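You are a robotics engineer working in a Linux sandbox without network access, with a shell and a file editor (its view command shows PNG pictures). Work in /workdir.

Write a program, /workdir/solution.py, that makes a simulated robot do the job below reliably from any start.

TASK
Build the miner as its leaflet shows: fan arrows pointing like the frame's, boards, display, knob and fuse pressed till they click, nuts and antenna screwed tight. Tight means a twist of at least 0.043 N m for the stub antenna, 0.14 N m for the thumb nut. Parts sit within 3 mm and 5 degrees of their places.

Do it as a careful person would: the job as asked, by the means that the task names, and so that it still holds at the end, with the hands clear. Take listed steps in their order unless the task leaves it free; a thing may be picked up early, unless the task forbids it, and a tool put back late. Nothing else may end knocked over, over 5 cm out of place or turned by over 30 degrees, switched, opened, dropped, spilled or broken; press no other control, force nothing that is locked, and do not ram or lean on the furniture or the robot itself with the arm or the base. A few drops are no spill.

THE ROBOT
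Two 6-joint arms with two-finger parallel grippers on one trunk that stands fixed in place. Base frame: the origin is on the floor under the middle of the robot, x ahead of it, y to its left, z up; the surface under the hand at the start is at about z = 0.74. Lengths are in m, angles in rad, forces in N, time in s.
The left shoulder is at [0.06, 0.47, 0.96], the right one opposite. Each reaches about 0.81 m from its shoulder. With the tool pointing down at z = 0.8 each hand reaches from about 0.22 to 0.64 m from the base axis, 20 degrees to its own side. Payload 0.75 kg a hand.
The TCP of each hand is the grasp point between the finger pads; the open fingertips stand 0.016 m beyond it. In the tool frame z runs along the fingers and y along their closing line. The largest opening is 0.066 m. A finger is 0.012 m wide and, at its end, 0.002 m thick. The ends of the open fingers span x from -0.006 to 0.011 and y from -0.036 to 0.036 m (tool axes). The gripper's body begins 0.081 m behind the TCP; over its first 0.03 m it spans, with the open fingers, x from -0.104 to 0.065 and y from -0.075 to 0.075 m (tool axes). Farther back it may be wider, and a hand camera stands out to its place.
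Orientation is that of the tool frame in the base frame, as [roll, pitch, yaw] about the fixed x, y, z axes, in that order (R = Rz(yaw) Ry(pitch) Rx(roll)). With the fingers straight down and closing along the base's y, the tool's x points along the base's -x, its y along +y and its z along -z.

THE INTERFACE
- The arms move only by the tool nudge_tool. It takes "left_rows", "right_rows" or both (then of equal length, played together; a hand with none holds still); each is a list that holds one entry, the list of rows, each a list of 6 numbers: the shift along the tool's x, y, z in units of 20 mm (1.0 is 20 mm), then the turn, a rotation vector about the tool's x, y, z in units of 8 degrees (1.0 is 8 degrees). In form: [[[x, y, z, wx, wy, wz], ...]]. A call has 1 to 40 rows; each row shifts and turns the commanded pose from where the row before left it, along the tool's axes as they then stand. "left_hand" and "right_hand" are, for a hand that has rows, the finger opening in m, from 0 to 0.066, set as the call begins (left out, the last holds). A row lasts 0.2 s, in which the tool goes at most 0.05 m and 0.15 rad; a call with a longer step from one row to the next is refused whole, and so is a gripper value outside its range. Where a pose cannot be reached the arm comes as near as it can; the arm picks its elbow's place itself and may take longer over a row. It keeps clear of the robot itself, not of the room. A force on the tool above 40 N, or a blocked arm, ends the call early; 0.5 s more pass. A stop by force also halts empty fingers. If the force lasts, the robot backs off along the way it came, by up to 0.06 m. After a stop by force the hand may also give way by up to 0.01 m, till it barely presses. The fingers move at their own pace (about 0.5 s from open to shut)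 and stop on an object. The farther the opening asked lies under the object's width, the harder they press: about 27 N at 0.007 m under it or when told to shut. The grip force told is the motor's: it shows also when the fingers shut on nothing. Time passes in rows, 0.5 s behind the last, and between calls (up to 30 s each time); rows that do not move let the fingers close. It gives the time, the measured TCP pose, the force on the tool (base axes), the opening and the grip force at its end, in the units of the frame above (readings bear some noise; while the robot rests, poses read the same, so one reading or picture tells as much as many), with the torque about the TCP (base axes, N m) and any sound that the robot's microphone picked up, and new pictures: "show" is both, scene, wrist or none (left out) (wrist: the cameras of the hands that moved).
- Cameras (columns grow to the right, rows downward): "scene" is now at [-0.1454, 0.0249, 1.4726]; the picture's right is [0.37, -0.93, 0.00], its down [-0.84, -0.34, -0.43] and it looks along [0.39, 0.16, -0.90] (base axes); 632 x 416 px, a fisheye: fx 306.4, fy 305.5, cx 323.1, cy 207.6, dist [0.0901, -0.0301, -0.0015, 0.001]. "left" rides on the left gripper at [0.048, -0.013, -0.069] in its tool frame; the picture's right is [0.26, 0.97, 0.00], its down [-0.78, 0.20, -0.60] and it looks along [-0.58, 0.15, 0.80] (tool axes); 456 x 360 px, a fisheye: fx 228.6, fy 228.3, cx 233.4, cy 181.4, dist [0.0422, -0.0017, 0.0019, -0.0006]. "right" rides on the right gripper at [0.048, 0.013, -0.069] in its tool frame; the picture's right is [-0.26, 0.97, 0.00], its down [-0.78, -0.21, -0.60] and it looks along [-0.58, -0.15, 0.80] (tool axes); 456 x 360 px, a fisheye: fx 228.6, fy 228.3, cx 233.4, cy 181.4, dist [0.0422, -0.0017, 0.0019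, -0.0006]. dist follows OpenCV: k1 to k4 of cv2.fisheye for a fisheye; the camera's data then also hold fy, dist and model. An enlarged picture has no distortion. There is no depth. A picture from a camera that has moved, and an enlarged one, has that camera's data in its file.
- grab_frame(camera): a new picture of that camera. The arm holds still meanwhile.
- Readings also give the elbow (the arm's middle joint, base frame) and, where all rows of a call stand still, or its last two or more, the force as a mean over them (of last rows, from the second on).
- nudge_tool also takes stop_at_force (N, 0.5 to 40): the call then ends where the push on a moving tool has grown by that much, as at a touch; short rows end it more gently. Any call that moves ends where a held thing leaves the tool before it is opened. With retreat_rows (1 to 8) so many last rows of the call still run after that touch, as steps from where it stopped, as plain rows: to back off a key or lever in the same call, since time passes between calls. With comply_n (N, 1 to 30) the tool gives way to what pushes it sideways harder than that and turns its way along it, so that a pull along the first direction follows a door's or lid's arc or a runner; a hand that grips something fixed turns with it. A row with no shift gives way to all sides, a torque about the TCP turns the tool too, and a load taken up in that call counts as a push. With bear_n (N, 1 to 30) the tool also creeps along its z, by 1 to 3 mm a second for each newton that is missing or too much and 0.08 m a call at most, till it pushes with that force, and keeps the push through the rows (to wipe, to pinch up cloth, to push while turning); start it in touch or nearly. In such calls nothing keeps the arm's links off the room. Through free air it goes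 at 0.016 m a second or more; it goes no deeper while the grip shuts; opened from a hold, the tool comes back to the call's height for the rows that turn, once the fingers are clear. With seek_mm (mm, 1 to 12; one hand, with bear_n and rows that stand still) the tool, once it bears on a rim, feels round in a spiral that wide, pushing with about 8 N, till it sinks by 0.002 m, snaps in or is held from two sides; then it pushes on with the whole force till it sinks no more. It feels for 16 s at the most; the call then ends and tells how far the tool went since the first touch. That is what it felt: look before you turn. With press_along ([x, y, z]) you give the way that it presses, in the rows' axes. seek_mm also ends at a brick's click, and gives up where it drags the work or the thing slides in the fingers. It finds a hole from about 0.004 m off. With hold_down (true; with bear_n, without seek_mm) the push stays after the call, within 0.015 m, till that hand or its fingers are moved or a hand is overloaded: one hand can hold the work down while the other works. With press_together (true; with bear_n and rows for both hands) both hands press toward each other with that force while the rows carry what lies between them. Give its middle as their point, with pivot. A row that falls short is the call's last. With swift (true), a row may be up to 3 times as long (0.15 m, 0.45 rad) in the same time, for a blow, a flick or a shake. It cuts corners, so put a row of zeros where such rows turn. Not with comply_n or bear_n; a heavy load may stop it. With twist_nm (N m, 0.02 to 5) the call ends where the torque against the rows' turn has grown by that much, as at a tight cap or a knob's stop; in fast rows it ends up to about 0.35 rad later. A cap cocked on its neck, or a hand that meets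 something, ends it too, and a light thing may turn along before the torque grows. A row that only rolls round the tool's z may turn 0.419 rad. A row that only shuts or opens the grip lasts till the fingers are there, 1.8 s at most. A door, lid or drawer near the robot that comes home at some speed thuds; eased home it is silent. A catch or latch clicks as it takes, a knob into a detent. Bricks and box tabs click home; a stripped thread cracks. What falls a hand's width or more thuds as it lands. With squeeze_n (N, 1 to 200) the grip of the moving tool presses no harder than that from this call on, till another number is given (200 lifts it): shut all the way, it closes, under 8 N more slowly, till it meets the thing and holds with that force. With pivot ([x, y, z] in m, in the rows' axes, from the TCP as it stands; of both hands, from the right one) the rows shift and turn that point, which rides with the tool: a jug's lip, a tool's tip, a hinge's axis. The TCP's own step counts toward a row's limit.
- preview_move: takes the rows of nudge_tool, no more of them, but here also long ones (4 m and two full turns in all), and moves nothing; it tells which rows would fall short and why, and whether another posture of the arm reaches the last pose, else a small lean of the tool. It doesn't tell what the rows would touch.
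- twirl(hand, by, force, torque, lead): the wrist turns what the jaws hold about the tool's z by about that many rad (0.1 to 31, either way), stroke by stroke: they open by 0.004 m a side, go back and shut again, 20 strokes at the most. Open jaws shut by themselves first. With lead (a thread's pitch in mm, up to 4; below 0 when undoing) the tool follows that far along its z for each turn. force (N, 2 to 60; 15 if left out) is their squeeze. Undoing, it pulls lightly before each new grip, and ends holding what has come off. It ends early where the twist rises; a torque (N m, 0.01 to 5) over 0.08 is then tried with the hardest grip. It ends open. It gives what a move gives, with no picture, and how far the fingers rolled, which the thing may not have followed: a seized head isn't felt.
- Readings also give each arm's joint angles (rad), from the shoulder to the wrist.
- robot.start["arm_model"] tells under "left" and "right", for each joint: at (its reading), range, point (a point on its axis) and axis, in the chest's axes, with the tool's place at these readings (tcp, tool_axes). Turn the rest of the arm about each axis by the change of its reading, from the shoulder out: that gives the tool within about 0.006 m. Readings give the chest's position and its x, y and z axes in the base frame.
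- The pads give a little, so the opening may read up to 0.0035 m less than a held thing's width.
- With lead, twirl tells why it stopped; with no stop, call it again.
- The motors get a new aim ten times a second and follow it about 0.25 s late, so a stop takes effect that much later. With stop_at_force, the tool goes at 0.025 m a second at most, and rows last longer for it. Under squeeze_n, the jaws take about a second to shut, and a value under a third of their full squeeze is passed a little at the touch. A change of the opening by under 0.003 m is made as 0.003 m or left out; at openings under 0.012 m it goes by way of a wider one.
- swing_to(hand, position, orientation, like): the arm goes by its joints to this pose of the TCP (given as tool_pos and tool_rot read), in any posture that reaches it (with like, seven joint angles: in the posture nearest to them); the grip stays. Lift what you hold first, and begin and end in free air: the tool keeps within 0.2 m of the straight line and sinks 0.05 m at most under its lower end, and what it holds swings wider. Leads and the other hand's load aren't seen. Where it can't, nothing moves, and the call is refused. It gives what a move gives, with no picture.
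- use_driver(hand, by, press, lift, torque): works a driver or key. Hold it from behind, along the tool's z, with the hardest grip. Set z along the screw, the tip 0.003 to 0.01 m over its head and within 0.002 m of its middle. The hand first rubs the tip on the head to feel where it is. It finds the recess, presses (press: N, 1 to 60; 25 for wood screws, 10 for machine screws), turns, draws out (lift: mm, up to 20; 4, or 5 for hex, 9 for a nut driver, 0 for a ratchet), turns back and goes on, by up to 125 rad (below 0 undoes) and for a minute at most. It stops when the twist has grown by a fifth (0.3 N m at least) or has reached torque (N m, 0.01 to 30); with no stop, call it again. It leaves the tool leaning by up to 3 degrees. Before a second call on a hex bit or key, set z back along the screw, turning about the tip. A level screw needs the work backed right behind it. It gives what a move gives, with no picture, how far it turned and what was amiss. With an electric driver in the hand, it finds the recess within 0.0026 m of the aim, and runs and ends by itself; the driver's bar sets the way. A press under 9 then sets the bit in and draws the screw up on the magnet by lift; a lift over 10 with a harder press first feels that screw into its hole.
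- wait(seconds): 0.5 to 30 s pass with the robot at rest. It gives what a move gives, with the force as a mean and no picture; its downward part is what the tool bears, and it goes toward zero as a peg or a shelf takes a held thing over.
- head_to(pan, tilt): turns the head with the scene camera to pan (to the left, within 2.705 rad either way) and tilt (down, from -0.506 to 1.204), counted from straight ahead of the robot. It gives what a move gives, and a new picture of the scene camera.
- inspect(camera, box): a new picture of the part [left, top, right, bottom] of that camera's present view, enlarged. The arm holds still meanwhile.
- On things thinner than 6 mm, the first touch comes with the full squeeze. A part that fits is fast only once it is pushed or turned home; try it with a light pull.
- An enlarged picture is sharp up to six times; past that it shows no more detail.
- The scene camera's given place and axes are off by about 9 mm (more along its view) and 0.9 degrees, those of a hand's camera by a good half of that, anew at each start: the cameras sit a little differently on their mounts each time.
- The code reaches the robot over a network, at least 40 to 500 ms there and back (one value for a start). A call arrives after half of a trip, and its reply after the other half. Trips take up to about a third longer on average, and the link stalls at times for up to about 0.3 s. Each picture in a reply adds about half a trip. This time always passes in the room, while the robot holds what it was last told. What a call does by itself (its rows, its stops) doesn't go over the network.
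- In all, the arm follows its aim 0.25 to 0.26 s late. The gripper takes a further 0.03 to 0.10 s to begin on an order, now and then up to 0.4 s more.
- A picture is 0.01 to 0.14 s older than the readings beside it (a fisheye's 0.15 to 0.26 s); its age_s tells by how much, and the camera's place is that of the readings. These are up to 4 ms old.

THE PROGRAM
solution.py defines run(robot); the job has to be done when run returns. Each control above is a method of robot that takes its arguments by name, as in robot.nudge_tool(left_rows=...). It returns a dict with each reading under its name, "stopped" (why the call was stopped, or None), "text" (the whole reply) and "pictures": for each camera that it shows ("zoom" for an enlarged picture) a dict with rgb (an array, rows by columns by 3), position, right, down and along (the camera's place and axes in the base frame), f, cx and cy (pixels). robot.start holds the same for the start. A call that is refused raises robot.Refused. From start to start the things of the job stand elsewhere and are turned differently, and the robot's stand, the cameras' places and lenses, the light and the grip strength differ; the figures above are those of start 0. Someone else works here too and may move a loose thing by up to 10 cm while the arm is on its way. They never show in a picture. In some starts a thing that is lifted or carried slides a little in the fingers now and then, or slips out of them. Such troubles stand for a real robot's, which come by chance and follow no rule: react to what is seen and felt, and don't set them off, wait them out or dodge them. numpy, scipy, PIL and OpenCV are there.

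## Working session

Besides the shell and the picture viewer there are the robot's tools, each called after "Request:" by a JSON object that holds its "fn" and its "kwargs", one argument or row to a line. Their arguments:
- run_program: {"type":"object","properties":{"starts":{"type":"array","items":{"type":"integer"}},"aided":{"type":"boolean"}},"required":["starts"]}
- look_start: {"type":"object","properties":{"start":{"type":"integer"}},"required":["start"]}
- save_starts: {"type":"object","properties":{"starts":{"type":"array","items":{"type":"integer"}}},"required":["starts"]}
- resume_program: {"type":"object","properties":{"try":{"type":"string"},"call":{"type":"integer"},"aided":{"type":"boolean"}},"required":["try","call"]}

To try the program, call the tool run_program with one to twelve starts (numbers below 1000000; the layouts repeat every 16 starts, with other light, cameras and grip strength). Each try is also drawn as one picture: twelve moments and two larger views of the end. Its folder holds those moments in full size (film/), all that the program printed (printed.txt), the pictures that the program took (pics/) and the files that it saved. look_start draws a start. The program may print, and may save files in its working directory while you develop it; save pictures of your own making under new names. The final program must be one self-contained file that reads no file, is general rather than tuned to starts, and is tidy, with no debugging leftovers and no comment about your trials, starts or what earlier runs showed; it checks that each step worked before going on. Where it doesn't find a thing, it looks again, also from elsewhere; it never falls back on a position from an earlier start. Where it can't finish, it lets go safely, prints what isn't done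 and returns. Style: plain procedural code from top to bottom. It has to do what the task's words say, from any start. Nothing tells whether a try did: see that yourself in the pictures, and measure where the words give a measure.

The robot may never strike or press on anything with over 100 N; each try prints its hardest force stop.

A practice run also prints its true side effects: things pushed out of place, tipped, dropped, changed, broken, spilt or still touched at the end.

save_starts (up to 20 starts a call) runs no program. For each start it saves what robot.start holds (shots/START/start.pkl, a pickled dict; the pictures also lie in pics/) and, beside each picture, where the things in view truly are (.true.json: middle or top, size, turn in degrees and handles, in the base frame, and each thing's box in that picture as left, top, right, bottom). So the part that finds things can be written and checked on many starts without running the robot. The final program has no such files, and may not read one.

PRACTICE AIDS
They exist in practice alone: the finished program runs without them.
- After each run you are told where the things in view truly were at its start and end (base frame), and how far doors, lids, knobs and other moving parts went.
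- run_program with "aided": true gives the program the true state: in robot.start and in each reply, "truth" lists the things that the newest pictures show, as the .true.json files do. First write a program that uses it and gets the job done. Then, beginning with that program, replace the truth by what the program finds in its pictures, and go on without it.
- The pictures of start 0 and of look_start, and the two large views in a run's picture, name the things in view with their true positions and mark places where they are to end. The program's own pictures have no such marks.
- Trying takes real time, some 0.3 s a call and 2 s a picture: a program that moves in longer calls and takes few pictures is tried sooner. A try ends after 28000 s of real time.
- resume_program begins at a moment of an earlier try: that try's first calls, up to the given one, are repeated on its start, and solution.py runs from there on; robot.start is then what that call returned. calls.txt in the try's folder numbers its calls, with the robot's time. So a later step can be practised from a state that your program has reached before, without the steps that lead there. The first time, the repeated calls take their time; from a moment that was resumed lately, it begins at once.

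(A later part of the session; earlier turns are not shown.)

```bash
cd /workdir && cat src/65_plan.py src/70_start.py src/72_choose.py
```

```text
# ---------------------------------------------------------------- keeping clear

STAND = model([box(DARK, -300, 185, -700, 700, 700, 835)])
LINK = model([box(DARK, -30, 330, -32, 32, -32, 32)])
FAR = 50 * MM


@lru_cache(None)
def hand_dots(side, opening):
    """Points on a hand, and the extra room that each of them needs."""
    solids = hand_model(side, opening).solids
    tips, rest = dotted(model(solids[:12]), 5), dotted(model(solids[12:]), 18)
    return np.vstack([tips, rest]), np.r_[np.clip(-0.08 * tips[:, 2], 0, 4 * MM), np.full(len(rest), 7 * MM)]


def distances(points, obstacles):
    """How far each point is from the nearest obstacle, up to FAR."""
    flat = points.reshape(-1, 3)
    nearest = np.full(len(flat), FAR)
    for m, T in obstacles:
        corners = apply(T, m.outline)
        i = np.flatnonzero(((flat > corners.min(0) - FAR) & (flat < corners.max(0) + FAR)).all(1))
        local = apply(inv(T), flat[i])
        for centre, half in zip(m.centres, m.halves) if len(i) else ():
            d = np.abs(local - centre) - half
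            nearest[i] = np.minimum(nearest[i], norm(np.maximum(d, 0)) + np.minimum(d.max(1), 0))
    return nearest.reshape(points.shape[:-1])


def arm_bodies(arm, q):
    elbow, wrist, _ = linkage(arm.side, q)
    d, T = wrist - elbow, true_tool(arm, q)
    bodies = [(hand_model(arm.side, round(arm.opening)), T),
              (LINK, pose(elbow, rz(np.arctan2(d[1], d[0])) @ ry(-np.arcsin(d[2] / FOREARM))))]
    return bodies + ([(arm.held.model, T @ arm.grip)] if arm.held else [])


def known_things(job, skip=()):
    return job.fixtures + [(t.model, t.T) for t in job.things if t.state != "held" and not any(t is s for s in skip)]


def obstacles(job, skip=()):
    return [(STAND, pose())] + job.scenery + known_things(job, skip)


def hand_room(arm, T, opening, things):
    """The room that is left round the hand at each of the tool poses T."""
    dots, extra = hand_dots(arm.side, round(opening))
    points = carried(T, dots)
    return (np.minimum(distances(points, things), points[..., 2] - TABLE) - extra).min(-1)


def room_between(arm, q, opening, bodies):
    """The room, scaled to compare with other rooms, that an arm in each of the postures q leaves to the other arm's bodies."""
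    elbow, wrist, _ = linkage(arm.side, q)
    dots, extra = hand_dots(arm.side, round(opening))
    hand = (distances(carried(true_tool(arm, q), dots[::3]), bodies) - extra[::3]).min(-1)
    return np.minimum(3 * (hand - 25 * MM), 10 * (distances(np.linspace(elbow, wrist, 7, axis=-2), bodies).min(-1) - 37 * MM))


def arm_room(job, arm, q, opening=None, busy=()):
    """The room round the hand, its load and the forearm in each of the postures q; the other arm may also go to `busy`."""
    T, things, second = true_tool(arm, q), obstacles(job), other(job, arm)
    neighbour = [body for p in (second.q, *busy) for body in arm_bodies(second, p)]
    elbow, wrist, _ = linkage(arm.side, q)
    opening = arm.opening if opening is None else opening
    room = [hand_room(arm, T, opening, things), room_between(arm, q, opening, neighbour),
            10 * (distances(np.linspace(elbow, wrist, 7, axis=-2), things).min(-1) - 37 * MM)]
    if arm.held:
        points = carried(T @ arm.grip, arm.held.kind.dots)
        room.append(np.minimum(distances(points, things + neighbour), points[..., 2] - TABLE).min(-1))
    return np.min(room, axis=0)


def route(arm, goal, rise, lift, pace):
    """Postures from the arm's present one to `goal`, in an arc that raises the tool by `rise` and the shoulder by `lift`."""
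    t = np.linspace(0, 1, 200)[:, None]
    across = np.clip((t - 0.15) / 0.7, 0, 1) if rise or lift else t
    path = arm.goal + (3 - 2 * across) * across ** 2 * (goal - arm.goal)
    arc = np.sin(np.minimum(4 * np.minimum(t, 1 - t), 1) * np.pi / 2)
    higher = path + wrap(posture(arm, shifted(true_tool(arm, path), rise * MM * arc * UP)) - path)
    path = np.clip(higher, np.minimum(path, LOWEST_JOINTS + 0.06), np.maximum(path, HIGHEST_JOINTS - 0.06))
    path[:, 1:2] -= lift * arc
    T = tool_at(arm.side, path)
    steps = gap(T[:-1], T[1:])
    rows = np.r_[0, np.cumsum(np.maximum(norm(steps[:, :3]) / 0.025, norm(steps[:, 3:]) / 0.08) / pace + 1e-9)]
    marks = eased(int(rows[-1]) + 2) * rows[-1]
    return np.array([np.interp(marks, rows, joint) for joint in path.T]).T


def make_way(job, arm, postures):
    """Parks the other arm if it stands near any of these postures."""
    second = other(job, arm)
    if room_between(arm, np.array(postures), 66, arm_bodies(second, second.q)).min() < 20 * MM:
        travel(job, second, PARKED)


def travel(job, arm, goal, pace=1.4, **options):
    """Goes to a posture through free air."""
    if not arm.sure:
        glide(job, arm, arm.goal)
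    if np.abs(goal - arm.goal).max() < 1e-3 and not options:
        return None
    opening = max(arm.opening, options.get("opening", 0))
    wanted = min(20 * MM, arm_room(job, arm, np.array([arm.goal, goal]), opening).min() - 2 * MM)
    tried = []
    for rise, lift in ((0, 0), (35, 0), (0, 0.12), (70, 0), (40, 0.15), (110, 0), (0, 0.3), (80, 0.2), (40, 0.4), (120, 0.35)):
        path = route(arm, goal, rise, lift, pace)
        tried.append((arm_room(job, arm, np.r_[path, (path[1:] + path[:-1]) / 2], opening).min(), path))
        if tried[-1][0] >= wanted:
            return follow(job, arm, path, **options)
    neighbour = other(job, arm)
    if np.abs(neighbour.goal - PARKED).max() < 0.05 or job.yielding:
        room, path = max(tried, key=lambda t: t[0])
        if room < min(wanted - 2 * MM, 8 * MM):
            raise Trouble("there is no free way for the %s arm" % arm.name)
        return follow(job, arm, path, **options)
    job.yielding = True
    try:
        travel(job, neighbour, PARKED)
    finally:
        job.yielding = False
    return travel(job, arm, goal, pace, **options)


PARKED = np.array([-0.4, -0.41, 1.86, 0.0, 1.7, -0.4])


# ---------------------------------------------------------------- places to look from

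def viewpoints(job, arm, target, ranges):
    """Free postures in which the hand's camera sees `target` past the fingers, and the camera's places."""
    yaw, lean, aside, away = (a.ravel() for a in np.meshgrid(
        np.arange(0, 360, 20) * DEG, np.arange(-45, 31, 15) * DEG, np.array([-20, 0, 20]) * DEG, ranges))
    R = pointing_down(yaw, lean) @ rx(aside)
    camera = moved(arm.eye.mount, arm.eye.error)[:3, 3]
    T = pose(target - (R @ (camera + away[:, None] * unit(np.array([-0.3, 0.08 * arm.side, 0.95])))[..., None])[..., 0], R)
    q = posture(arm, T)
    good = (leeway(arm, q) > 0.03) & (T[:, 0, 3] > 0.22) & (T[:, 2, 3] > TABLE + 0.04)
    return q[good], carried(T[good], camera[None])[:, 0]


def watch(job, arm, points, busy):
    """Brings a hand's camera to where it sees some points from the side, while the other arm works in the postures `busy`."""
    target, second = points.mean(0), other(job, arm)
    postures, places = viewpoints(job, arm, target, (0.17, 0.22, 0.28, 0.36))
    d, behind = unit(places - target), unit((eye_pose(job.head)[:3, 3] - target) * (1, 1, 0))
    cost = (((np.arcsin(d[:, 2]) - 30 * DEG) / (15 * DEG)) ** 2 + 1.5 * (d @ behind) ** 2 + 10 * norm(places - target)
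            + 0.3 * norm(postures - arm.goal))
    order = np.argsort(cost)[:250]
    sight = unit(places[order, None] - points)[:, :, None] * np.geomspace(8 * MM, 0.16, 12)[:, None] + points[:, None]
    blocked = (distances(sight, obstacles(job) + arm_bodies(second, busy[0])) < 0).any(-1).mean(-1)
    order = order[np.argsort(cost[order] + 4 * blocked)]
    for k in range(0, len(order), 25):
        free = order[k:k + 25][arm_room(job, arm, postures[order[k:k + 25]], busy=busy) > 22 * MM]
        if len(free):
            log('  watch', d[free[0]], norm(places[free[0]] - target), cost[free[0]])  #D
            return travel(job, arm, postures[free[0]], calm=True)
    return travel(job, arm, PARKED)


# ---------------------------------------------------------------- getting ready

def new_thing(name, T):
    return Record(kind=KINDS[name], model=KINDS[name].model, T=T, state="loose", on_frame=pose())


def new_job(robot):
    job = Record(robot=robot, things=[], fixtures=[], scenery=[], sightings=[], yielding=False)
    job.arms = [Record(name=name, side=side, held=None, bias=np.zeros(6))
                for name, side in (("left", 1), ("right", -1))]
    take_readings(job, robot.start)
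    for arm in job.arms:
        arm.eye = make_eye(arm.name, robot.start["pictures"][arm.name], arm, robot.start)
    for arm in sorted(job.arms, key=lambda a: -a.side * tool_at(a.side, a.q)[1, 3]):
        lose_aim(arm)
        glide(job, arm, PARKED)
    job.head = make_eye("scene", call(job, "head_to", pan=0.0, tilt=0.9)["pictures"]["scene"])
    job.eyes = [arm.eye for arm in job.arms] + [job.head]
    set_calibration(job, np.zeros(42))
    return job


def sight_fingers(job, arm):
    """Finds how the hand's camera sits by looking at the fingers."""
    for opening in (66, 36):
        set_fingers(job, arm, opening)
        m, T = model(finger_solids(arm.opening)), tool(arm)
        shot = shoot(job, arm.eye, apply(T, np.array([[0, -44, 0], [0, 44, 0]]) * MM))
        tries = [fit(m, moved(T, np.r_[shift * T[:3, 2], 0, 0, 0]), spread(7, 1.2), shot, 16) for shift in (0, -6 * MM, 6 * MM)]
        found = max(tries, key=lambda f: f.score)
        log(arm.name, 'fingers', mmdeg(gap(pose(), inv(T) @ found.T)), [round(f.score, 2) for f in tries]); show('fing', shot, [(m, found.T)])  #D
        if found.score > 0.3:
            record_sighting(job, shot, found, None)
    set_fingers(job, arm, 66, rows=1)


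def sight_frame(job, eye, slack):
    """Takes a picture of the frame and keeps the fit for the calibration."""
    T = landmark(job, job.mark)
    shot = shoot(job, eye, apply(T, FRAME.outline), slack / 2)
    if shot is None:
        return False
    turns = (0, -3 * DEG, 3 * DEG) if slack > 12 else (0,)
    found = max((fit(FRAME, T @ at(R=rz(a)), spread(slack / 2, slack / 8), shot, slack, veils=hands(job)) for a in turns),
                key=lambda f: f.score)
    log(eye.name, 'frame', mmdeg(gap(T, found.T)), round(found.score, 2), found.count); show('frame', shot, [(FRAME, found.T)])  #D
    if found.score > 0.45 and found.count > 200:
        record_sighting(job, shot, found, job.mark)
        return True
    return False


def learn_arm(job, arm, count):
    """Looks at the frame from postures that differ as much as they can, to learn the arm's errors."""
    postures, _ = viewpoints(job, arm, job.frame.T[:3, 3] + 0.04 * UP, (0.22, 0.28, 0.35))
    postures = postures[:: len(postures) // 300 + 1]
    postures = postures[arm_room(job, arm, postures) > 28 * MM]
    weights = np.array([2, 2, 1.5, 1.5, 1.5, 1])
    chosen = [postures[norm((postures - np.median(postures, axis=0)) * weights).argmin()]]
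    while len(chosen) < count:
        chosen.append(postures[np.min([norm((postures - q) * weights) for q in chosen], axis=0).argmax()])
    sightings = 0
    for q in chosen[:1] + sorted(chosen[1:], key=lambda q: q[5]):
        travel(job, arm, q, calm=True)
        if sight_frame(job, arm.eye, (34, 20, 14, 8)[min(sightings, 3)]):
            sightings += 1
            r = calibrate(job)
            log('   misfit', r[-1].round(1), r.max().round(1))  #D
    job.frame.T = landmark(job, job.mark)
    travel(job, arm, PARKED)
    if sightings < count // 2:
        raise Trouble("the %s hand's camera does not find the frame" % arm.name)


# ---------------------------------------------------------------- choosing hand, grasp and place

FERRY_COST = 5.0
CELL, CORNER = 2 * MM, np.array([0.0, -0.8])


def strain(arm, T):
    """How awkward it is to hold the tool at the poses T; infinite where the arm cannot."""
    q = posture(arm, T)
    lean, spare = np.arccos(np.clip(-T[..., 2, 2], -1, 1)), leeway(arm, q)
    cost = (lean / (25 * DEG)) ** 2 + (np.maximum(0.95 - q[..., 2], 0) / 0.33) ** 2 + (np.maximum(0.2 - spare, 0) / 0.15) ** 2
    return np.where(spare > 0.02, cost, np.inf)


def least_opening(width):
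    return max(width + 7, 13)


def hold_costs(arm, k, places, above, scene=None):
    """The cost of each grasp (columns) of a part at each place (rows) and `above` it, with its room in the scene."""
    T = places[:, None] @ k.grasps
    cost = np.maximum(strain(arm, T), strain(arm, raised(T, above)))
    for width in np.unique(k.widths) if scene is not None else ():
        i = np.nonzero(np.isfinite(cost) & (k.widths == width))
        if len(i[0]):
            room = hand_room(arm, T[i], least_opening(width), scene)
            cost[i] += np.where(room > 0.1 * MM, (np.maximum(3 * MM - room, 0) / (3 * MM)) ** 2, np.inf)
    return cost + 2.0 * ~k.fine


def clearance(thing):
    """How high over its grasp the hand has to be for the fingertips to pass over a thing."""
    return (thing.model.high[2] - (thing.kind.grasps[0] @ FINGERTIPS)[2, 3]) / MM + 20


def pick_costs(job, arm, thing, scene=None):
    scene = obstacles(job, [thing]) if scene is None else scene
    return hold_costs(arm, thing.kind, thing.T @ thing.kind.turns, clearance(thing), scene)


def seat_costs(arm, k, seats, scene=None):
    """The cost of each grasp (last axis) in each turn of a part on each of the seats."""
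    places = raised(seats[:, None] @ k.turns, k.drop)
    cost = hold_costs(arm, k, places.reshape(-1, 4, 4), k.depth + 14, scene).reshape(len(seats), len(k.turns), -1)
    if k.twist and len(k.turns) > 2:
        cost += np.abs(STROKE - arm.side * posture(arm, places[:, :, None] @ k.grasps)[..., 5]) / 2
    return np.where(~k.fine | ((k.twist > 0) & (k.grasps[:, 2, 2] > -0.999)), np.inf, cost)


def fitted(job, name):
    return [t for t in job.things if t.kind.name == name and t.state == "fitted"]


def free_seats(job, k):
    taken = [t.place for t in fitted(job, k.name)]
    return [n for n in range(len(k.seats)) if n not in taken]


def seat_options(job, arm, thing):
    k = thing.kind
    seats = fitted(job, k.base)[0].T @ k.seats[free_seats(job, k)]
    return seat_costs(arm, k, seats, obstacles(job, [thing]))


def direct_plan(job, thing):
    """The easiest way to take a thing to a seat in one go."""
    plans = []
    for arm in job.arms:
        picks, seats = pick_costs(job, arm, thing), seat_options(job, arm, thing)
        g = (picks.min(0) + 1.5 * seats.min((0, 1))).argmin()
        place, turned = np.unravel_index(seats[..., g].argmin(), seats.shape[:2])
        plans.append(Record(thing=thing, arm=arm, grasp=g, cost=picks[:, g].min() + 1.5 * seats[..., g].min(),
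                            start=thing.kind.turns[picks[:, g].argmin()], spot=None,
                            place=free_seats(job, thing.kind)[place], turned=thing.kind.turns[turned]))
    return min(plans, key=lambda p: p.cost)


def table_map(scene):
    """How far each cell of the table is from the things of a scene."""
    free = np.ones((500, 800), np.uint8)
    for m, T in scene:
        cells = np.round((apply(T, m.outline)[:, :2] - CORNER) / CELL).astype(np.int32)
        cv2.fillConvexPoly(free, cv2.convexHull(cells[:, ::-1].copy()), 0)
    return cv2.distanceTransform(free, cv2.DIST_L2, 5) * CELL


def footprint_room(table, m, places):
    sides = [np.linspace(a, b, int((b - a) / (12 * MM)) + 2) for a, b in zip(m.low, m.high)]
    points = np.array(np.meshgrid(sides[0], sides[1], sides[2][[0, -1]])).reshape(3, -1).T
    cells = np.round((carried(places, points)[..., :2] - CORNER) / CELL).astype(int)
    return table[tuple(np.moveaxis(np.clip(cells, 0, np.array(table.shape) - 1), -1, 0))].min(-1)


def table_spots(xs, ys, turns):
    x, y, yaw = (a.ravel() for a in np.meshgrid(xs, ys, np.arange(turns) * 2 * np.pi / turns))
    return pose(np.c_[x, y, np.full(len(x), TABLE)], rz(yaw))


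def spot_costs(arm, thing, spots):
    """The cost of each grasp (columns) of a thing on each spot (rows) of a bare table."""
    k = thing.kind
    room = np.array([hand_room(arm, spots[0] @ G, least_opening(width), []) for G, width in zip(k.grasps, k.widths)])
    return np.where(room > 0.1 * MM, hold_costs(arm, k, spots, clearance(thing)), np.inf)


def ferry_plan(job, thing, spots, later, reserved=()):
    """The easiest way to set a thing down on one of the spots; later(spots) is what each will cost afterwards."""
    k, scene = thing.kind, obstacles(job, [thing]) + list(reserved)
    room = footprint_room(table_map(scene), k.model, spots)
    spots, room = spots[room > 14 * MM], room[room > 14 * MM]
    options = []
    if len(spots):
        extra = later(spots) + (np.maximum(55 * MM - room, 0) / (25 * MM)) ** 2 + 2 * norm(spots[:, :2, 3] - thing.T[:2, 3])
        for arm in job.arms:
            picks = pick_costs(job, arm, thing)
            cost = picks.min(0) + spot_costs(arm, thing, spots)
            options += [(c + e, n, g, arm, picks) for n, (c, e, g) in enumerate(zip(cost.min(1), extra, cost.argmin(1)))]
    for cost, n, g, arm, picks in sorted(options, key=lambda o: o[0])[:60]:
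        if np.isfinite(cost + hold_costs(arm, k, spots[n:n + 1], 0, scene)[0, g]):
            return Record(thing=thing, arm=arm, grasp=g, start=k.turns[picks[:, g].argmin()], spot=spots[n], cost=cost)
    return Record(cost=np.inf)


def resting_spots(k):
    spots = table_spots(np.arange(0.25, 0.56, 0.025), np.arange(-0.45, 0.46, 0.03), 12)
    return spots @ k.rests[0] if k.rests else spots[:0]


def onward_costs(job, thing, spots, seats):
    """What it costs to take a thing from each spot to a seat, given the cost of each grasp there for each arm."""
    costs = []
    for arm, seat in zip(job.arms, seats):
        costs.append((spot_costs(arm, thing, spots) + 1.5 * seat).min(1))
    return np.min(costs, axis=0)


def best_plan(job, things):
    """The easiest next move toward fitting one of these things: straight to a seat, or to a handier spot first."""
    plan = min((direct_plan(job, thing) for thing in things), key=lambda p: p.cost)
    for thing in things if plan.cost > FERRY_COST else ():
        seats = [seat_options(job, arm, thing).min((0, 1)) for arm in job.arms]
        ferry = ferry_plan(job, thing, resting_spots(thing.kind), lambda spots: onward_costs(job, thing, spots, seats))
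        ferry.cost += FERRY_COST
        plan = min(plan, ferry, key=lambda p: p.cost)
    if not np.isfinite(plan.cost):
        raise Trouble("no hand can take the %s to its place" % things[0].kind.name)
    return plan


def seats_on_frame(k):
    return k.seats if k.base == "frame" else seats_on_frame(KINDS[k.base])[0] @ k.seats


def work_costs(job, places):
    """How hard the whole job would be with the frame at each of these places."""
    total = np.zeros(len(places))
    for k in list(KINDS.values())[1:]:
        seats = (places[:, None] @ seats_on_frame(k)).reshape(-1, 4, 4)
        plain = Record(**{**vars(k), "turns": k.turns[:2]})
        costs = 1.5 * np.stack([seat_costs(arm, plain, seats).min(1).reshape(len(places), len(k.seats), -1) for arm in job.arms], 2)
        picks = [np.array([pick_costs(job, arm, t, []).min(0) for arm in job.arms]) for t in job.things if t.kind is k]
        picks += [np.array([[FERRY_COST], [0.0]])] * (len(k.seats) - len(picks))
        each = [(costs + (np.minimum(p, p.min() + FERRY_COST + 1) if k.rests else p)).min((2, 3)) for p in picks]
        total += np.min([sum(np.minimum(e[:, n], 100) for e, n in zip(each, order))
                         for order in permutations(range(len(k.seats)))], axis=0)
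    return total


def work_place(job):
    """Where the frame is best built on, and the loose things that are in the way there."""
    frame = job.frame
    loose = [t for t in job.things if t is not frame and t.kind.rests]
    places = np.r_[frame.T[None], table_spots(np.arange(0.26, 0.47, 0.02), np.arange(-0.08, 0.17, 0.02), 24)]
    room = footprint_room(table_map(obstacles(job, loose + [frame])), FRAME, places)
    places, room = places[np.r_[True, room[1:] > 20 * MM]], room[np.r_[True, room[1:] > 20 * MM]]
    near = np.array([footprint_room(table_map([(t.model, t.T)]), FRAME, places) < 40 * MM for t in loose]).reshape(-1, len(places))
    moving = np.min([(pick_costs(job, arm, frame, []).min(0) + hold_costs(arm, frame.kind, places, clearance(frame))).min(1)
                     for arm in job.arms], axis=0)
    cost = (work_costs(job, places) + (np.maximum(45 * MM - room, 0) / (15 * MM)) ** 2
            + np.r_[0, (4 * near.sum(0) + 5 + moving - np.min(moving))[1:]])
    best = np.nanargmin(cost)
    log('work place', places[best, :2, 3], heading(places[best]) / DEG, cost[best], 'stay', cost[0], 'moving', moving[best], len(places))  #D
    return (None, []) if best == 0 else (places[best], [t for t, flags in zip(loose, near) if flags[best]])
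```

```bash
cd /workdir && cat src/75_handle.py
```

```text
# ---------------------------------------------------------------- picking up and setting down

def on_table(k, T):
    """The pose in which a thing seen at T rests on the bare table, or T itself if it lies on something."""
    for rest in k.rests:
        for turned in k.turns[:2]:
            upright = T @ inv(rest @ turned)
            if tilt(upright) < 3 * DEG and abs(upright[2, 3] - TABLE) < 4 * MM:
                return pose((*upright[:2, 3], TABLE), rz(heading(upright))) @ rest @ turned
    return T


def look_at(job, arm, thing):
    """Where a loose thing is, by the camera of the hand that is over it."""
    level = 0.7 if not thing.kind.rests or on_table(thing.kind, thing.T) is not thing.T else 2.5
    shot, T = shoot(job, arm.eye, apply(thing.T, thing.model.outline), 9), thing.T
    for slack in (12, 4) if shot else ():
        item = sought(thing.model, T, spread((slack / 2, slack / 2, 1.5), (level, level, slack / 2)), slack)
        locate(job, arm, [shot], [item], known_things(job, [thing]))
        T = item.T
        if slack < 5 and item.score > 0.42:
            return T
    raise Lost("the %s is not where it was" % thing.kind.name)


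def widest_opening(job, arm, T, width, skip, most=20):
    """How wide the fingers may be opened about a thing at the tool pose T."""
    scene = obstacles(job, skip)
    openings = [min(o, 66) for o in np.linspace(width + most, least_opening(width), 4)]
    rooms = [distances(carried(T, hand_dots(arm.side, round(o))[0]), scene).min() for o in openings]
    return next((o for o, room in zip(openings, rooms) if room > min(4 * MM, rooms[-1] - 0.5 * MM)), openings[-1])


def way_out(T):
    """The direction nearest to straight up in which the fingers slide off a thing."""
    return unit(UP - T[2, 1] * T[:3, 1])


def descend(job, arm, T, height, opening):
    """Brings the open fingers down round a thing to the tool pose T, after lining them up `height` over it."""
    way, tips = way_out(T), FINGERTIPS[:3, 3] + np.array([[-10, 0, 0], [10, 0, 0]]) * MM
    line(job, arm, shifted(T, (height + 10) * MM * way), opening=opening)
    arm.bias = np.zeros(6)
    arrive(job, arm, shifted(T, height * MM * way), tips, 1.2)
    for k in range(3):
        glide(job, arm, posture(arm, moved(T, arm.bias)))
        aside, over = lack(arm, T, tips)
        log('    descend', k, round(over, 1), round(aside, 1))  #D
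        if k == 2 or (aside < 1.6 and -1.2 < over < 0.9):
            return
        arm.bias = np.clip(arm.bias + 0.8 * gap(tool(arm), T), -MOST_BIAS, MOST_BIAS)
        nudge(job, arm, height * way)


def pick(job, plan):
    arm, thing, k = plan.arm, plan.thing, plan.thing.kind
    grasp, width, height = k.grasps[plan.grasp], k.widths[plan.grasp], clearance(thing)
    thing.T = thing.T @ plan.start
    T = thing.T @ grasp
    over = posture(arm, shifted(T, height * MM * way_out(T)))
    make_way(job, arm, [over, posture(arm, T)])
    travel(job, arm, over, calm=True, opening=widest_opening(job, arm, true_tool(arm, over), width, [], 45))
    seen = look_at(job, arm, thing)
    shift, thing.T = gap(thing.T, seen), on_table(k, seen)
    if len(k.turns) > 2:
        seen = pose(seen[:3, 3], thing.T[:3, :3] @ rz(-shift[5]))
    elif not k.rests:
        seen = pose(seen[:3, 3], rz(heading(seen)))
    T = seen @ grasp
    opening = widest_opening(job, arm, thing.T @ grasp, width, [thing])
    descend(job, arm, T, height - 15, opening)
    actual = gap(pose(), inv(T) @ tool(arm))
    set_fingers(job, arm, 0)
    log('  gripped', k.name, round(arm.opening, 1), 'of', width, arm.squeeze, mmdeg(actual))  #D
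    if not width - 4.5 < arm.opening < width + 1.5:
        let_go(job, arm, opening, height)
        raise Lost("the fingers missed the %s" % k.name)
    arm.held, arm.width, thing.state = thing, width, "held"
    arm.grip = inv(grasp @ moved(pose(), actual * (1, 0, 1, 0, 1, 0)))
    line(job, arm, raised(true_tool(arm, arm.goal), 38), pace=6)


def let_go(job, arm, opening, height):
    arm.held = None
    set_fingers(job, arm, opening, rows=3)
    line(job, arm, shifted(tool(arm), height * MM * way_out(tool(arm))), pace=6)


def in_hand(arm):
    return sought(arm.held.model, tool(arm) @ arm.grip, spread((2, 1, 2), (1, 3, 1), tool(arm)[:3, :3]), 6)


def set_down(job, arm, spot):
    thing = arm.held
    over = posture(arm, raised(spot, 28) @ inv(arm.grip))
    make_way(job, arm, [over, posture(arm, spot @ inv(arm.grip))])
    travel(job, arm, over, pace=1.0, calm=True)
    part = in_hand(arm)
    shots = [shoot(job, eye, apply(part.T, thing.model.outline)) for eye in (arm.eye, job.head)]
    locate(job, arm, [s for s in shots if s], [part])
    if part.score > 0.4:
        arm.grip = inv(tool(arm)) @ part.T
    T = spot @ inv(arm.grip)
    sunk = max(0, (true_tool(arm, arm.goal) - tool(arm))[2, 3] / MM)
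    line(job, arm, raised(T, 6 + sunk), raised(T, sunk - 4), pace=4)
    line(job, arm, raised(T, -3), pace=2)
    thing.T, thing.state = pose((*(tool(arm) @ arm.grip)[:2, 3], spot[2, 3]), spot[:3, :3]), "loose"
    let_go(job, arm, widest_opening(job, arm, T, arm.width, [thing], 14), clearance(thing))


# ---------------------------------------------------------------- fitting a part

def move_assembly(job, T):
    """Takes over a new sighting of the frame for everything that is fitted to it."""
    for thing in job.things:
        if thing.state == "fitted":
            thing.T = pose((*T[:2, 3], TABLE), rz(heading(T))) @ thing.on_frame


def measure(job, work, part, slack):
    """Looks at a part and at its seat with all three cameras. Gives the part's pose on the seat."""
    k, base = work.thing.kind, work.base
    mouth = raised(work.local @ work.seat, min(k.depth, max(0, (part.T - work.local @ work.seat)[2, 3] / MM)))
    points = np.vstack([apply(part.T, k.model.outline), apply(mouth, k.model.outline[::2])])
    shots = [shoot(job, eye, points, 26) for eye in (other(job, work.arm).eye, job.head, work.arm.eye)]
    target = sought(base.model, work.local, spread((slack / 2, slack / 2, 1.2), (0.4, 0.4, slack / 5)), slack)
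    around = [(t.model, work.local @ inv(base.on_frame) @ t.on_frame) for t in job.things
              if t.state == "fitted" and t is not base and t is not work.thing]
    for _ in range(2):
        locate(job, work.arm, [s for s in shots if s], [part, target], around)
        if max(norm(item.step[:3]) / MM + norm(item.step[3:]) / DEG for item in (part, target)) < 2.5:
            break
        part.slack = target.slack = 3
    if target.score < 0.4:
        raise Lost("the %s is not where it was" % base.kind.name)
    move_assembly(job, target.T @ inv(base.on_frame))
    work.local = target.T
    return inv(work.local @ work.seat) @ part.T


def measure_held(job, work, slack):
    arm = work.arm
    part = in_hand(arm)
    placed_at = measure(job, work, part, slack)
    if part.score < 0.33:
        raise Trouble("the %s is not seen in the hand" % work.thing.kind.name)
    log('  grip change', mmdeg(gap(pose(), inv(tool(arm) @ arm.grip) @ part.T)), 'on seat', mmdeg(gap(pose(), placed_at)))  #D
    if len(work.thing.kind.turns) > 2:
        upright = (tool(arm) @ arm.grip)[:3, :3]
        turned = log_rot(upright.T @ part.T[:3, :3])
        part.T = pose(part.T[:3, 3], upright @ exp_rot(turned * (1, 1, 0) * (norm(turned[:2]) > 3 * DEG)))
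    arm.grip = inv(tool(arm)) @ part.T
    return placed_at


def over_seat(work, mm):
    """The tool pose that holds the part so high over its seat."""
    return raised(work.local @ work.seat, mm) @ inv(work.arm.grip)


def pin_errors(k, placed_at):
    """How far the worst pin is beside its place, and how high the highest is over it, in millimetres."""
    error = (apply(placed_at, k.pins) - k.pins) / MM
    return norm(error[:, :2]).max(), error[:, 2].max()


def enter(job, work):
    """Lines the held part up over its seat and dips it in, gently and as often as it takes."""
    arm, k = work.arm, work.thing.kind
    gripping = k.push and k.depth < 20
    arm.bias, dip = np.zeros(6), 1.5 if gripping else 4.5 if k.depth > 20 else 3
    for attempt in range(9):
        T = over_seat(work, k.depth + 2.5)
        arrive(job, arm, T, apply(arm.grip, k.pins), 0.5)
        nudge(job, arm, ((T - tool(arm))[2, 3] / MM - 2.5 - dip) * UP)
        if gripping:
            bear(job, arm, arm.q, -9 * UP, rest=2)
        log('  poke', attempt, pin_errors(k, inv(work.local @ work.seat) @ tool(arm) @ arm.grip), arm.force)  #D
        aside, height = pin_errors(k, measure_held(job, work, 3))
        log('  poked', aside, height - k.depth)  #D
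        if aside < min(1.8, 0.2 + 0.8 * (k.depth - height)) and height < k.depth - 0.8:
            return
        nudge(job, arm, 8 * UP)
    raise Trouble("the %s does not go in" % k.name)


def lower(job, work, height):
    """Slides the held part down in its guides. Gives how much it lacks of being `height` over its seat."""
    arm = work.arm
    while True:
        left = (tool(arm) - over_seat(work, height))[2, 3] / MM
        step = min(left, 22)
        if left < 0.6:
            return left
        glide(job, arm, posture(arm, moved(over_seat(work, height + left - step - 0.5), arm.bias)))
        rest = (tool(arm) - over_seat(work, height))[2, 3] / MM
        log('  lower', round(left, 1), '->', round(rest, 1), mmdeg(gap(over_seat(work, height), tool(arm))), arm.force)  #D
        if step == left or rest > left - step + 5:
            return rest


def press(job, arm, most):
    """Pushes down, harder and harder, till it clicks."""
    q, clicked = arm.q.copy(), False
    for force in np.arange(10, most + 1, 6):
        start = tool(arm)[2, 3]
        reply = bear(job, arm, posture(arm, raised(true_tool(arm, q), (start - true_tool(arm, q)[2, 3]) / MM)), -force * UP, rest=2)
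        clicked = "snap" in reply["text"] or "click" in reply["text"]
        log('  press', force, mmdeg(gap(true_tool(arm, q), tool(arm))), arm.force, clicked)  #D
        if clicked or reply["stopped"]:
            break
    if arm.sure:
        arm.goal, arm.lead = posture(arm, raised(true_tool(arm, q), (tool(arm) - true_tool(arm, q))[2, 3] / MM)), np.zeros(6)
        bear(job, arm, arm.goal, 0 * UP)
    return clicked


def rolled(arm, q, angle):
    """The posture q with the wrist at `angle`, counted in the direction that tightens a thread."""
    return np.r_[q[:5], -arm.side * angle]


def hold_down(job, arm, work, busy):
    """Sets a hand's shut fingers on the deck, far from the seat, so that the miner cannot slide or turn."""
    spots = apply(work.local, np.array([[57, 10, 2], [-57, -10, 2]]) * MM)
    spot = spots[norm(spots - (work.local @ work.seat)[:3, 3]).argmax()]
    yaw, lean = (a.ravel() * DEG for a in np.meshgrid(np.arange(0, 360, 15), np.arange(-45, 46, 15)))
    T = pose(spot + 5 * MM * np.abs(np.sin(lean))[:, None] * UP, pointing_down(yaw, lean)) @ inv(FINGERTIPS)
    cost = np.maximum(strain(arm, T), strain(arm, raised(T, 30)))
    T, cost = T[np.isfinite(cost)], cost[np.isfinite(cost)]
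    room = arm_room(job, arm, posture(arm, raised(T, 10)), 0, busy) if len(T) else cost
    if not (room > 4 * MM).any():
        return False
    T = T[(cost + np.where(room > 4 * MM, (np.maximum(9 * MM - room, 0) / (3 * MM)) ** 2, np.inf)).argmin()]
    log('  hold down', T[:3, 2], room.max() / MM)  #D
    set_fingers(job, arm, 0, rows=2)
    travel(job, arm, posture(arm, raised(T, 30)))
    glide(job, arm, posture(arm, raised(T, 6)))
    glide(job, arm, posture(arm, raised(T, -2)))
    bear(job, arm, arm.q, -9 * UP)
    return True


def on_thread(work, place):
    """The pose of the part that is being screwed down, on the upright axis through `place`."""
    k = work.thing.kind
    return raised(pose((*place[:2, 3], (work.local @ work.seat)[2, 3])), max(k.run - work.turned, 0) * k.pitch / (2 * np.pi))


def round_thread(work, place, angle):
    """The tool pose that holds that part with the wrist at `angle`."""
    yaw = heading(true_tool(work.arm, rolled(work.arm, work.arm.q, angle)))
    return on_thread(work, place) @ at(R=rz(yaw)) @ work.thing.kind.grasps[0]


def grip_again(job, work, angle):
    """Lets go of a part that is on its thread, turns the wrist back to `angle` and takes it in the middle of the pads."""
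    arm, k = work.arm, work.thing.kind
    part = sought(k.model, on_thread(work, tool(arm) @ arm.grip), spread((3, 3, 0.7), 0.3), 8)
    set_fingers(job, arm, arm.width + 16, rows=2)
    locate(job, arm, [shoot(job, arm.eye, apply(part.T, k.model.outline), 14)], [part])
    if part.score < 0.35:
        raise Lost("the %s is not on its thread" % k.name)
    T = round_thread(work, part.T, angle)
    log('    nut off home', (part.T - work.local @ work.seat)[:3, 3] / MM)  #D
    glide(job, arm, posture(arm, moved(T, arm.bias)))
    aside, over = lack(arm, T, FINGERTIPS[None, :3, 3])
    if aside > 1.5 or not -1.5 < over < 2:
        arrive(job, arm, T, FINGERTIPS[None, :3, 3], 1.2)
    set_fingers(job, arm, 0, rows=3)
    arm.grip = inv(k.grasps[0])
    if arm.opening < arm.width - 3:
        raise Lost("the fingers missed the %s" % k.name)


def stroke(job, work):
    """Turns the gripped part on, in short steps once it may get snug. Tells whether it resisted or made the fingers slip."""
    arm, k = work.arm, work.thing.kind
    twists, needed = [], int(0.2 / k.twist)
    while (angle := -arm.side * arm.goal[5]) < STROKE - 0.1:
        step = min(STROKE - angle, max(k.run - 4 - work.turned, 0.45))
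        work.turned += step
        glide(job, arm, posture(arm, moved(raised(round_thread(work, work.local @ work.seat, angle + step), -1), arm.bias)))
        log('    turned', round(work.turned, 1), arm.twist, arm.opening, arm.force)  #D
        (work.idle if work.turned < k.run - 3.9 else twists).append(arm.twist)
        if len(twists) >= needed and np.mean(twists[-needed:]) > min(np.median(work.idle), 0.08) + 1.2 * k.twist:
            return True
        if arm.opening < arm.width - 2.4:
            return work.turned > k.run - 8
    return False


def screw(job, work):
    """Turns a part down its thread till it has resisted a good deal more than its twist in two grips running."""
    arm, k, helper = work.arm, work.thing.kind, other(job, work.arm)
    sweep = [rolled(arm, arm.q, angle) for angle in np.linspace(-STROKE, STROKE, 9)]
    make_way(job, arm, sweep)
    work.turned, work.idle, firm = 0.0, [0.04], 0
    stroke(job, work)
    hold_down(job, helper, work, sweep)
    arm.held = None
    stage(job, 'held', work)  #D
    while firm < 2 and work.turned < k.run + 22:
        grip_again(job, work, max(-arm.side * arm.q[5] - 2.2, -STROKE) if firm else -STROKE)
        firm = firm + 1 if stroke(job, work) else 0
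    set_fingers(job, arm, arm.width + 16, rows=2)
    nudge(job, helper, 30 * UP)
    if firm < 2:
        raise Trouble("the %s does not get tight" % k.name)


def fit_part(job, plan):
    arm, thing, k = plan.arm, plan.thing, plan.thing.kind
    base = fitted(job, k.base)[0]
    work = Record(arm=arm, thing=thing, base=base, local=base.T, seat=k.seats[plan.place] @ plan.turned)
    busy = [posture(arm, over_seat(work, mm)) for mm in (k.depth + 12, 0, k.depth / 2, k.depth + 40)]
    make_way(job, arm, busy)
    travel(job, arm, posture(arm, over_seat(work, k.depth + 30)), pace=1.0, rest=0)
    line(job, arm, over_seat(work, k.depth + 12), pace=5, calm=True)
    watch(job, other(job, arm), apply(raised(work.local @ work.seat, k.depth + 5), k.pins), busy)
    stage(job, 'hover', work)  #D
    measure_held(job, work, 6)
    enter(job, work)
    stage(job, 'entered', work)  #D
    finish_part(job, work, plan.place)


def finish_part(job, work, place):
    arm, thing, k = work.arm, work.thing, work.thing.kind
    if k.twist:
        screw(job, work)
    else:
        lower(job, work, k.drop)
    if k.push:
        press(job, arm, k.push)
    thing.T, thing.on_frame = work.base.T @ work.seat, work.base.on_frame @ work.seat
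    thing.state, thing.place = "fitted", place
    let_go(job, arm, widest_opening(job, arm, over_seat(work, k.drop), arm.width, [thing], 12), max(clearance(thing), 40))
    part = sought(k.model, work.local @ work.seat, spread(2, 2), 5)
    placed_at = measure(job, work, part, 10 if k.twist else 4)
    log('  FITTED', k.name, mmdeg(gap(pose(), placed_at)), round(part.score, 2))  #D


def carry_out(job, plan):
    log('PLAN', plan.thing.kind.name, plan.arm.name, 'grasp', plan.grasp, 'cost', round(plan.cost, 1), None if plan.spot is None else plan.spot[:2, 3])  #D
    pick(job, plan)
    if plan.spot is None:
        fit_part(job, plan)
    else:
        set_down(job, plan.arm, plan.spot)


def bring_frame(job):
    """Moves the frame to where both hands reach it, first clearing that place."""
    place, in_the_way = work_place(job)
    if place is None:
        return
    for thing in in_the_way:
        carry_out(job, ferry_plan(job, thing, resting_spots(thing.kind), lambda spots: handy(job, thing, spots), [(FRAME, place)]))
    carry_out(job, ferry_plan(job, job.frame, place[None], lambda spots: np.zeros(1)))
    job.frame.state = "fitted"


def handy(job, thing, spots):
    return np.min([spot_costs(arm, thing, spots).min(1) for arm in job.arms], axis=0)
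```

```bash
cd /workdir && cat dev/hooks.py dev/t_cal.py dev/t_l0.py; cat dev/lg.sh dev/sub.py
```

```text
# ======== development aids (not part of the final program)
import pickle, time, os, sys
np.set_printoptions(precision=2, suppress=True, linewidth=220)
LOG = open('log.txt', 'w', buffering=1); T_REAL = time.time(); NPIC = [0]
def log(*a): print(f'[{time.time()-T_REAL:4.0f}]', *a, file=LOG)
def mmdeg(s): return np.r_[s[:3] / MM, s[3:] / DEG].round(2)
def called(job, control, arguments, reply):
    job.calls = getattr(job, 'calls', 0) + 1; job.reply = reply
    extra = [l for l in reply['text'].split('\n') if l and not l.startswith(("stops so far", "clock", 'left_', 'right_', 'chest', 'head', 'left joints', 'right joints'))]
    if (reply['stopped'] or extra) and control not in ('inspect', 'head_to'): log('  call', job.calls, control, reply['stopped'], ' | '.join(e for e in extra if e[-25:] not in (reply['stopped'] or ''))[:300])
def checkpoint(job, name):
    d = {k: v for k, v in vars(job).items() if k not in ('robot', 'reply')}
    pickle.dump(d, open(f'cp_{name}.pkl', 'wb')); log('checkpoint', name, 'call', job.calls)
def restore(robot, path):
    job = Record(**pickle.load(open(path, 'rb'))); job.robot = robot; take_readings(job, robot.start); return job
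def gam(im, g=0.65): return (255 * (im / 255.) ** g).astype(np.uint8)
def overlay(shot, items, k=2, others=()):
    im = cv2.resize(gam(shot.rgb), None, fx=k, fy=k, interpolation=cv2.INTER_CUBIC)
    for n, (m, T) in enumerate(items):
        e = edge_samples(m, T, shot, [x for j, x in enumerate(items) if j != n] + list(others), 700)
        for u, v in (e.uv + 0.5) * k - 0.5: cv2.circle(im, (int(round(u * 16)), int(round(v * 16))), 9, [(255, 0, 255), (0, 255, 255), (255, 0, 0), (0, 80, 255)][n % 4], -1, cv2.LINE_AA, 4)
    return im
def show(name, shot, items=(), others=()):
    if shot is None: return
    NPIC[0] += 1; cv2.imwrite(f'o{NPIC[0]:03d}_{name}.jpg', overlay(shot, items, 1.5, others)[..., ::-1])
def keep(name, shot, **kw):
    if shot is None: return
    NPIC[0] += 1
    pickle.dump(dict(picture=dict(rgb=shot.rgb, f=shot.f, cx=shot.centre[0], cy=shot.centre[1]), T=shot.T, eye=shot.eye.name, **kw), open(f's{NPIC[0]:03d}_{name}.pkl', 'wb'))
TRACE=[]
def trace(job, arm, *a):
    TRACE.append((arm.name, arm.q.copy(), arm.aim.copy(), *a))
def dump_trace(): pickle.dump(TRACE, open('trace.pkl','wb'))
def true_things(job, layout=0):
    tr=pickle.load(open('/workdir/dev/truth.pkl','rb'))[layout]
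    out=[(t['name'],pose((*t['centre'][:2],t['foot_top_z'][0]),rz(t['yaw']*DEG))) for t in tr]
    A=landmark(job,0)@inv(out[0][1])
    return [(n,A@T) for n,T in out]
def log_locate(job, shots, items, terms, around):
    for j, it in enumerate(items):
        log('    locate', j, mmdeg(it.step), ' '.join(f'{s.eye.name[0]}:{t.found.score:.2f}/{t.found.count}/w{t.weight:.1f}' for s, t in zip(shots, terms[j::len(items)])))
    ims=[]
    for k, s in enumerate(shots):
        ims.append(overlay(s, [(t.item.model, t.found.T) for t in terms[k*len(items):(k+1)*len(items)]], 632 / s.size[0], list(around) + hands(job)))
    NPIC[0] += 1; cv2.imwrite(f'o{NPIC[0]:03d}_c{job.calls}.jpg', np.hstack(ims)[..., ::-1])
    pickle.dump(dict(shots=[dict(picture=dict(rgb=s.rgb, f=s.f, cx=s.centre[0], cy=s.centre[1]), T=s.T, eye=s.eye.name) for s in shots],
        items=[(NAME_OF.get(len(i.model.corners)), i.T, i.step) for i in items], around=[(NAME_OF.get(len(m.corners)), T) for m, T in around], hands=[(a.side, a.opening, tool(a)) for a in job.arms]), open(f's{NPIC[0]:03d}.pkl', 'wb'))
NAME_OF={len(k.model.corners):k.name for k in KINDS.values()}
def stage(job, name, work=None):
    job.work = work; checkpoint(job, f'{job.calls:04d}_{name}')
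def restore(robot, path):
    job = Record(**pickle.load(open(glob.glob('/workdir/runs/'+path)[0], 'rb'))); job.robot = robot; take_readings(job, robot.start)
    for t in job.things: t.kind = KINDS[t.kind.name]; t.model = t.kind.model
    return job
import glob
def guarded(f):
    def run(robot):
        try: f(robot)
        except Exception:
            import traceback; t = traceback.format_exc().split('\n'); log('ERROR', ' < '.join(l.strip().split(', ',1)[1] for l in t[::-1] if l.startswith('  File')), '::', t[-2]); print(t[-2])
    return run
_restore = restore
def restore(robot, path):
    job = _restore(robot, path)
    if not hasattr(job.frame, 'on_frame'):
        for t in job.things:
            t.on_frame = pose() if t is job.frame or t.state != 'fitted' else seats_on_frame(t.kind)[t.place]
        move_assembly(job, job.frame.T)
        if job.work: job.work.local = job.work.base.T
    return job
def true_things(job):
    out=[]
    for t in pickle.load(open('/workdir/dev/truth.pkl','rb'))[LAYOUT]:
        out.append((t['name'],pose((*t['centre'][:2],t['foot_top_z'][0]),rz(t['yaw']*DEG))))
    return out
def run(robot):
    job=new_job(robot)
    job.frame=new_thing('frame',FRAME,true_things(job)[0][1]); job.things.append(job.frame)
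    job.scenery=[(model([box(WHITE,630,800,-150,330,740,1050)]),pose()),(model([box(WHITE,170,520,180,360,740,825)]),pose())]
    job.mark=add_landmark(job,job.frame.T)
    sight_frame(job,job.head,25)
    for arm in job.arms: sight_fingers(job,arm)
    calibrate(job); job.frame.T=landmark(job,job.mark)
    for arm in job.arms: learn_arm(job,arm,9)
    log(calibrate(job))
    x=job.calibration
    for k in range(2): log(mmdeg(x[12*k:12*k+6]),x[12*k+6:12*k+12]/DEG,mmdeg(x[24+6*k:30+6*k]))
    log(mmdeg(x[36:42]),x[42:44]/MM,x[44]/DEG)
    checkpoint(job,'cal')
def layout0(robot):
    job = Record(**pickle.load(open('/workdir/runs/020_start0/cp_cal.pkl', 'rb'))); job.robot = robot; take_readings(job, robot.start)
    for a in job.arms: a.play = np.array([-PLAY, PLAY]); a.bias = np.zeros(6)
    NAMES={'miner frame':'frame','case fan':'fan','fan guard':'fan guard','copper bus bar':'bus bar','side panel':'side panel','top deck':'deck','hash board':'hash board','thumb nut':'thumb nut','control board':'control board'}
    job.things = []
    for n, T in true_things(job):
        if n == 'copper bus bar': T = T @ at(R=rz(90*DEG))
        if n == 'hash board': T = T @ at(0, 4.6, 0, rx(2.8*DEG)); T[2,3]=TABLE+5*MM
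        if n in('fan guard','side panel'): T[2,3]=TABLE+5*MM
        job.things.append(new_thing(NAMES[n], T))
    S = pickle.load(open('/workdir/dev/Tsmall.pkl', 'rb'))
    for n in ('knob', 'antenna', 'display'): job.things.append(new_thing(n, on_table(KINDS[n], S[n])))
    job.things.append(new_thing('fuse', pose((.2517, -.147, TABLE), rz(96.8*DEG)) @ FUSE_FLAT))
    job.frame = job.things[0]; job.frame.state = 'fitted'; job.frame.T = landmark(job, 0)
    A = landmark(job, 0) @ inv(true_things(job)[0][1])
    job.fixtures = [(PANEL_RACK, A @ at(444, 283, 740, rz(-96*DEG))), (BOARD_RACK, A @ at(248, 243, 740, rz(-103*DEG))), (HOLDER, S['holder'])]
    job.scenery = [(model([box(WHITE, 630, 800, -120, 330, 740, 1050)]), pose()), (model([box(WHITE, -25, 25, -12, 12, 0, 14)]), at(357, -187, 740, rz(-62*DEG)))]
    return job
def assemble(job, names):
    for n in names:
        while free_seats(job, KINDS[n]):
            carry_out(job, best_plan(job, [t for t in job.things if t.kind.name == n and t.state == 'loose']))
            stage(job, n.replace(' ', ''))
#!/bin/bash
# lg.sh RUN [egrep -v pattern] [width]: compact log
f=$(ls -d /workdir/runs/$1* | tail -1)/log.txt
grep -Ev "${2:-checkpoint|lower|watch|locate}" $f | sed -E 's/np.float64\(([-0-9]*\.[0-9]{0,2})[0-9e-]*\)/\1/g; s/([0-9]\.[0-9]{2})[0-9]+/\1/g; s/ +/ /g; s/\[ /[/g' | awk '/ (arrive|descend) /{n=split($0,a," "); printf "%s%s", (p?" ":"   a "), a[n]; p=1; next} / turned [0-9]/{split($0,a," "); printf "%s%s:%s", (p?" ":"   t "), a[3], a[4]; p=1; next} {if(p)print ""; p=0; print}' | cut -c1-${3:-170}
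def sub(p,a,b,n=1):
    p='/workdir/src/'+[f for f in __import__('os').listdir('/workdir/src') if f.startswith(p)][0]
    s=open(p).read(); assert s.count(a)>=1,(p,a); assert n==0 or s.count(a)==n,(p,a,s.count(a)); open(p,'w').write(s.replace(a,b))
def cut(p,a,b,new):
    p='/workdir/src/'+[f for f in __import__('os').listdir('/workdir/src') if f.startswith(p)][0]
    s=open(p).read(); i=s.index(a); j=s.index(b,i+1) if b else len(s); open(p,'w').write(s[:i]+new+s[j:])
```

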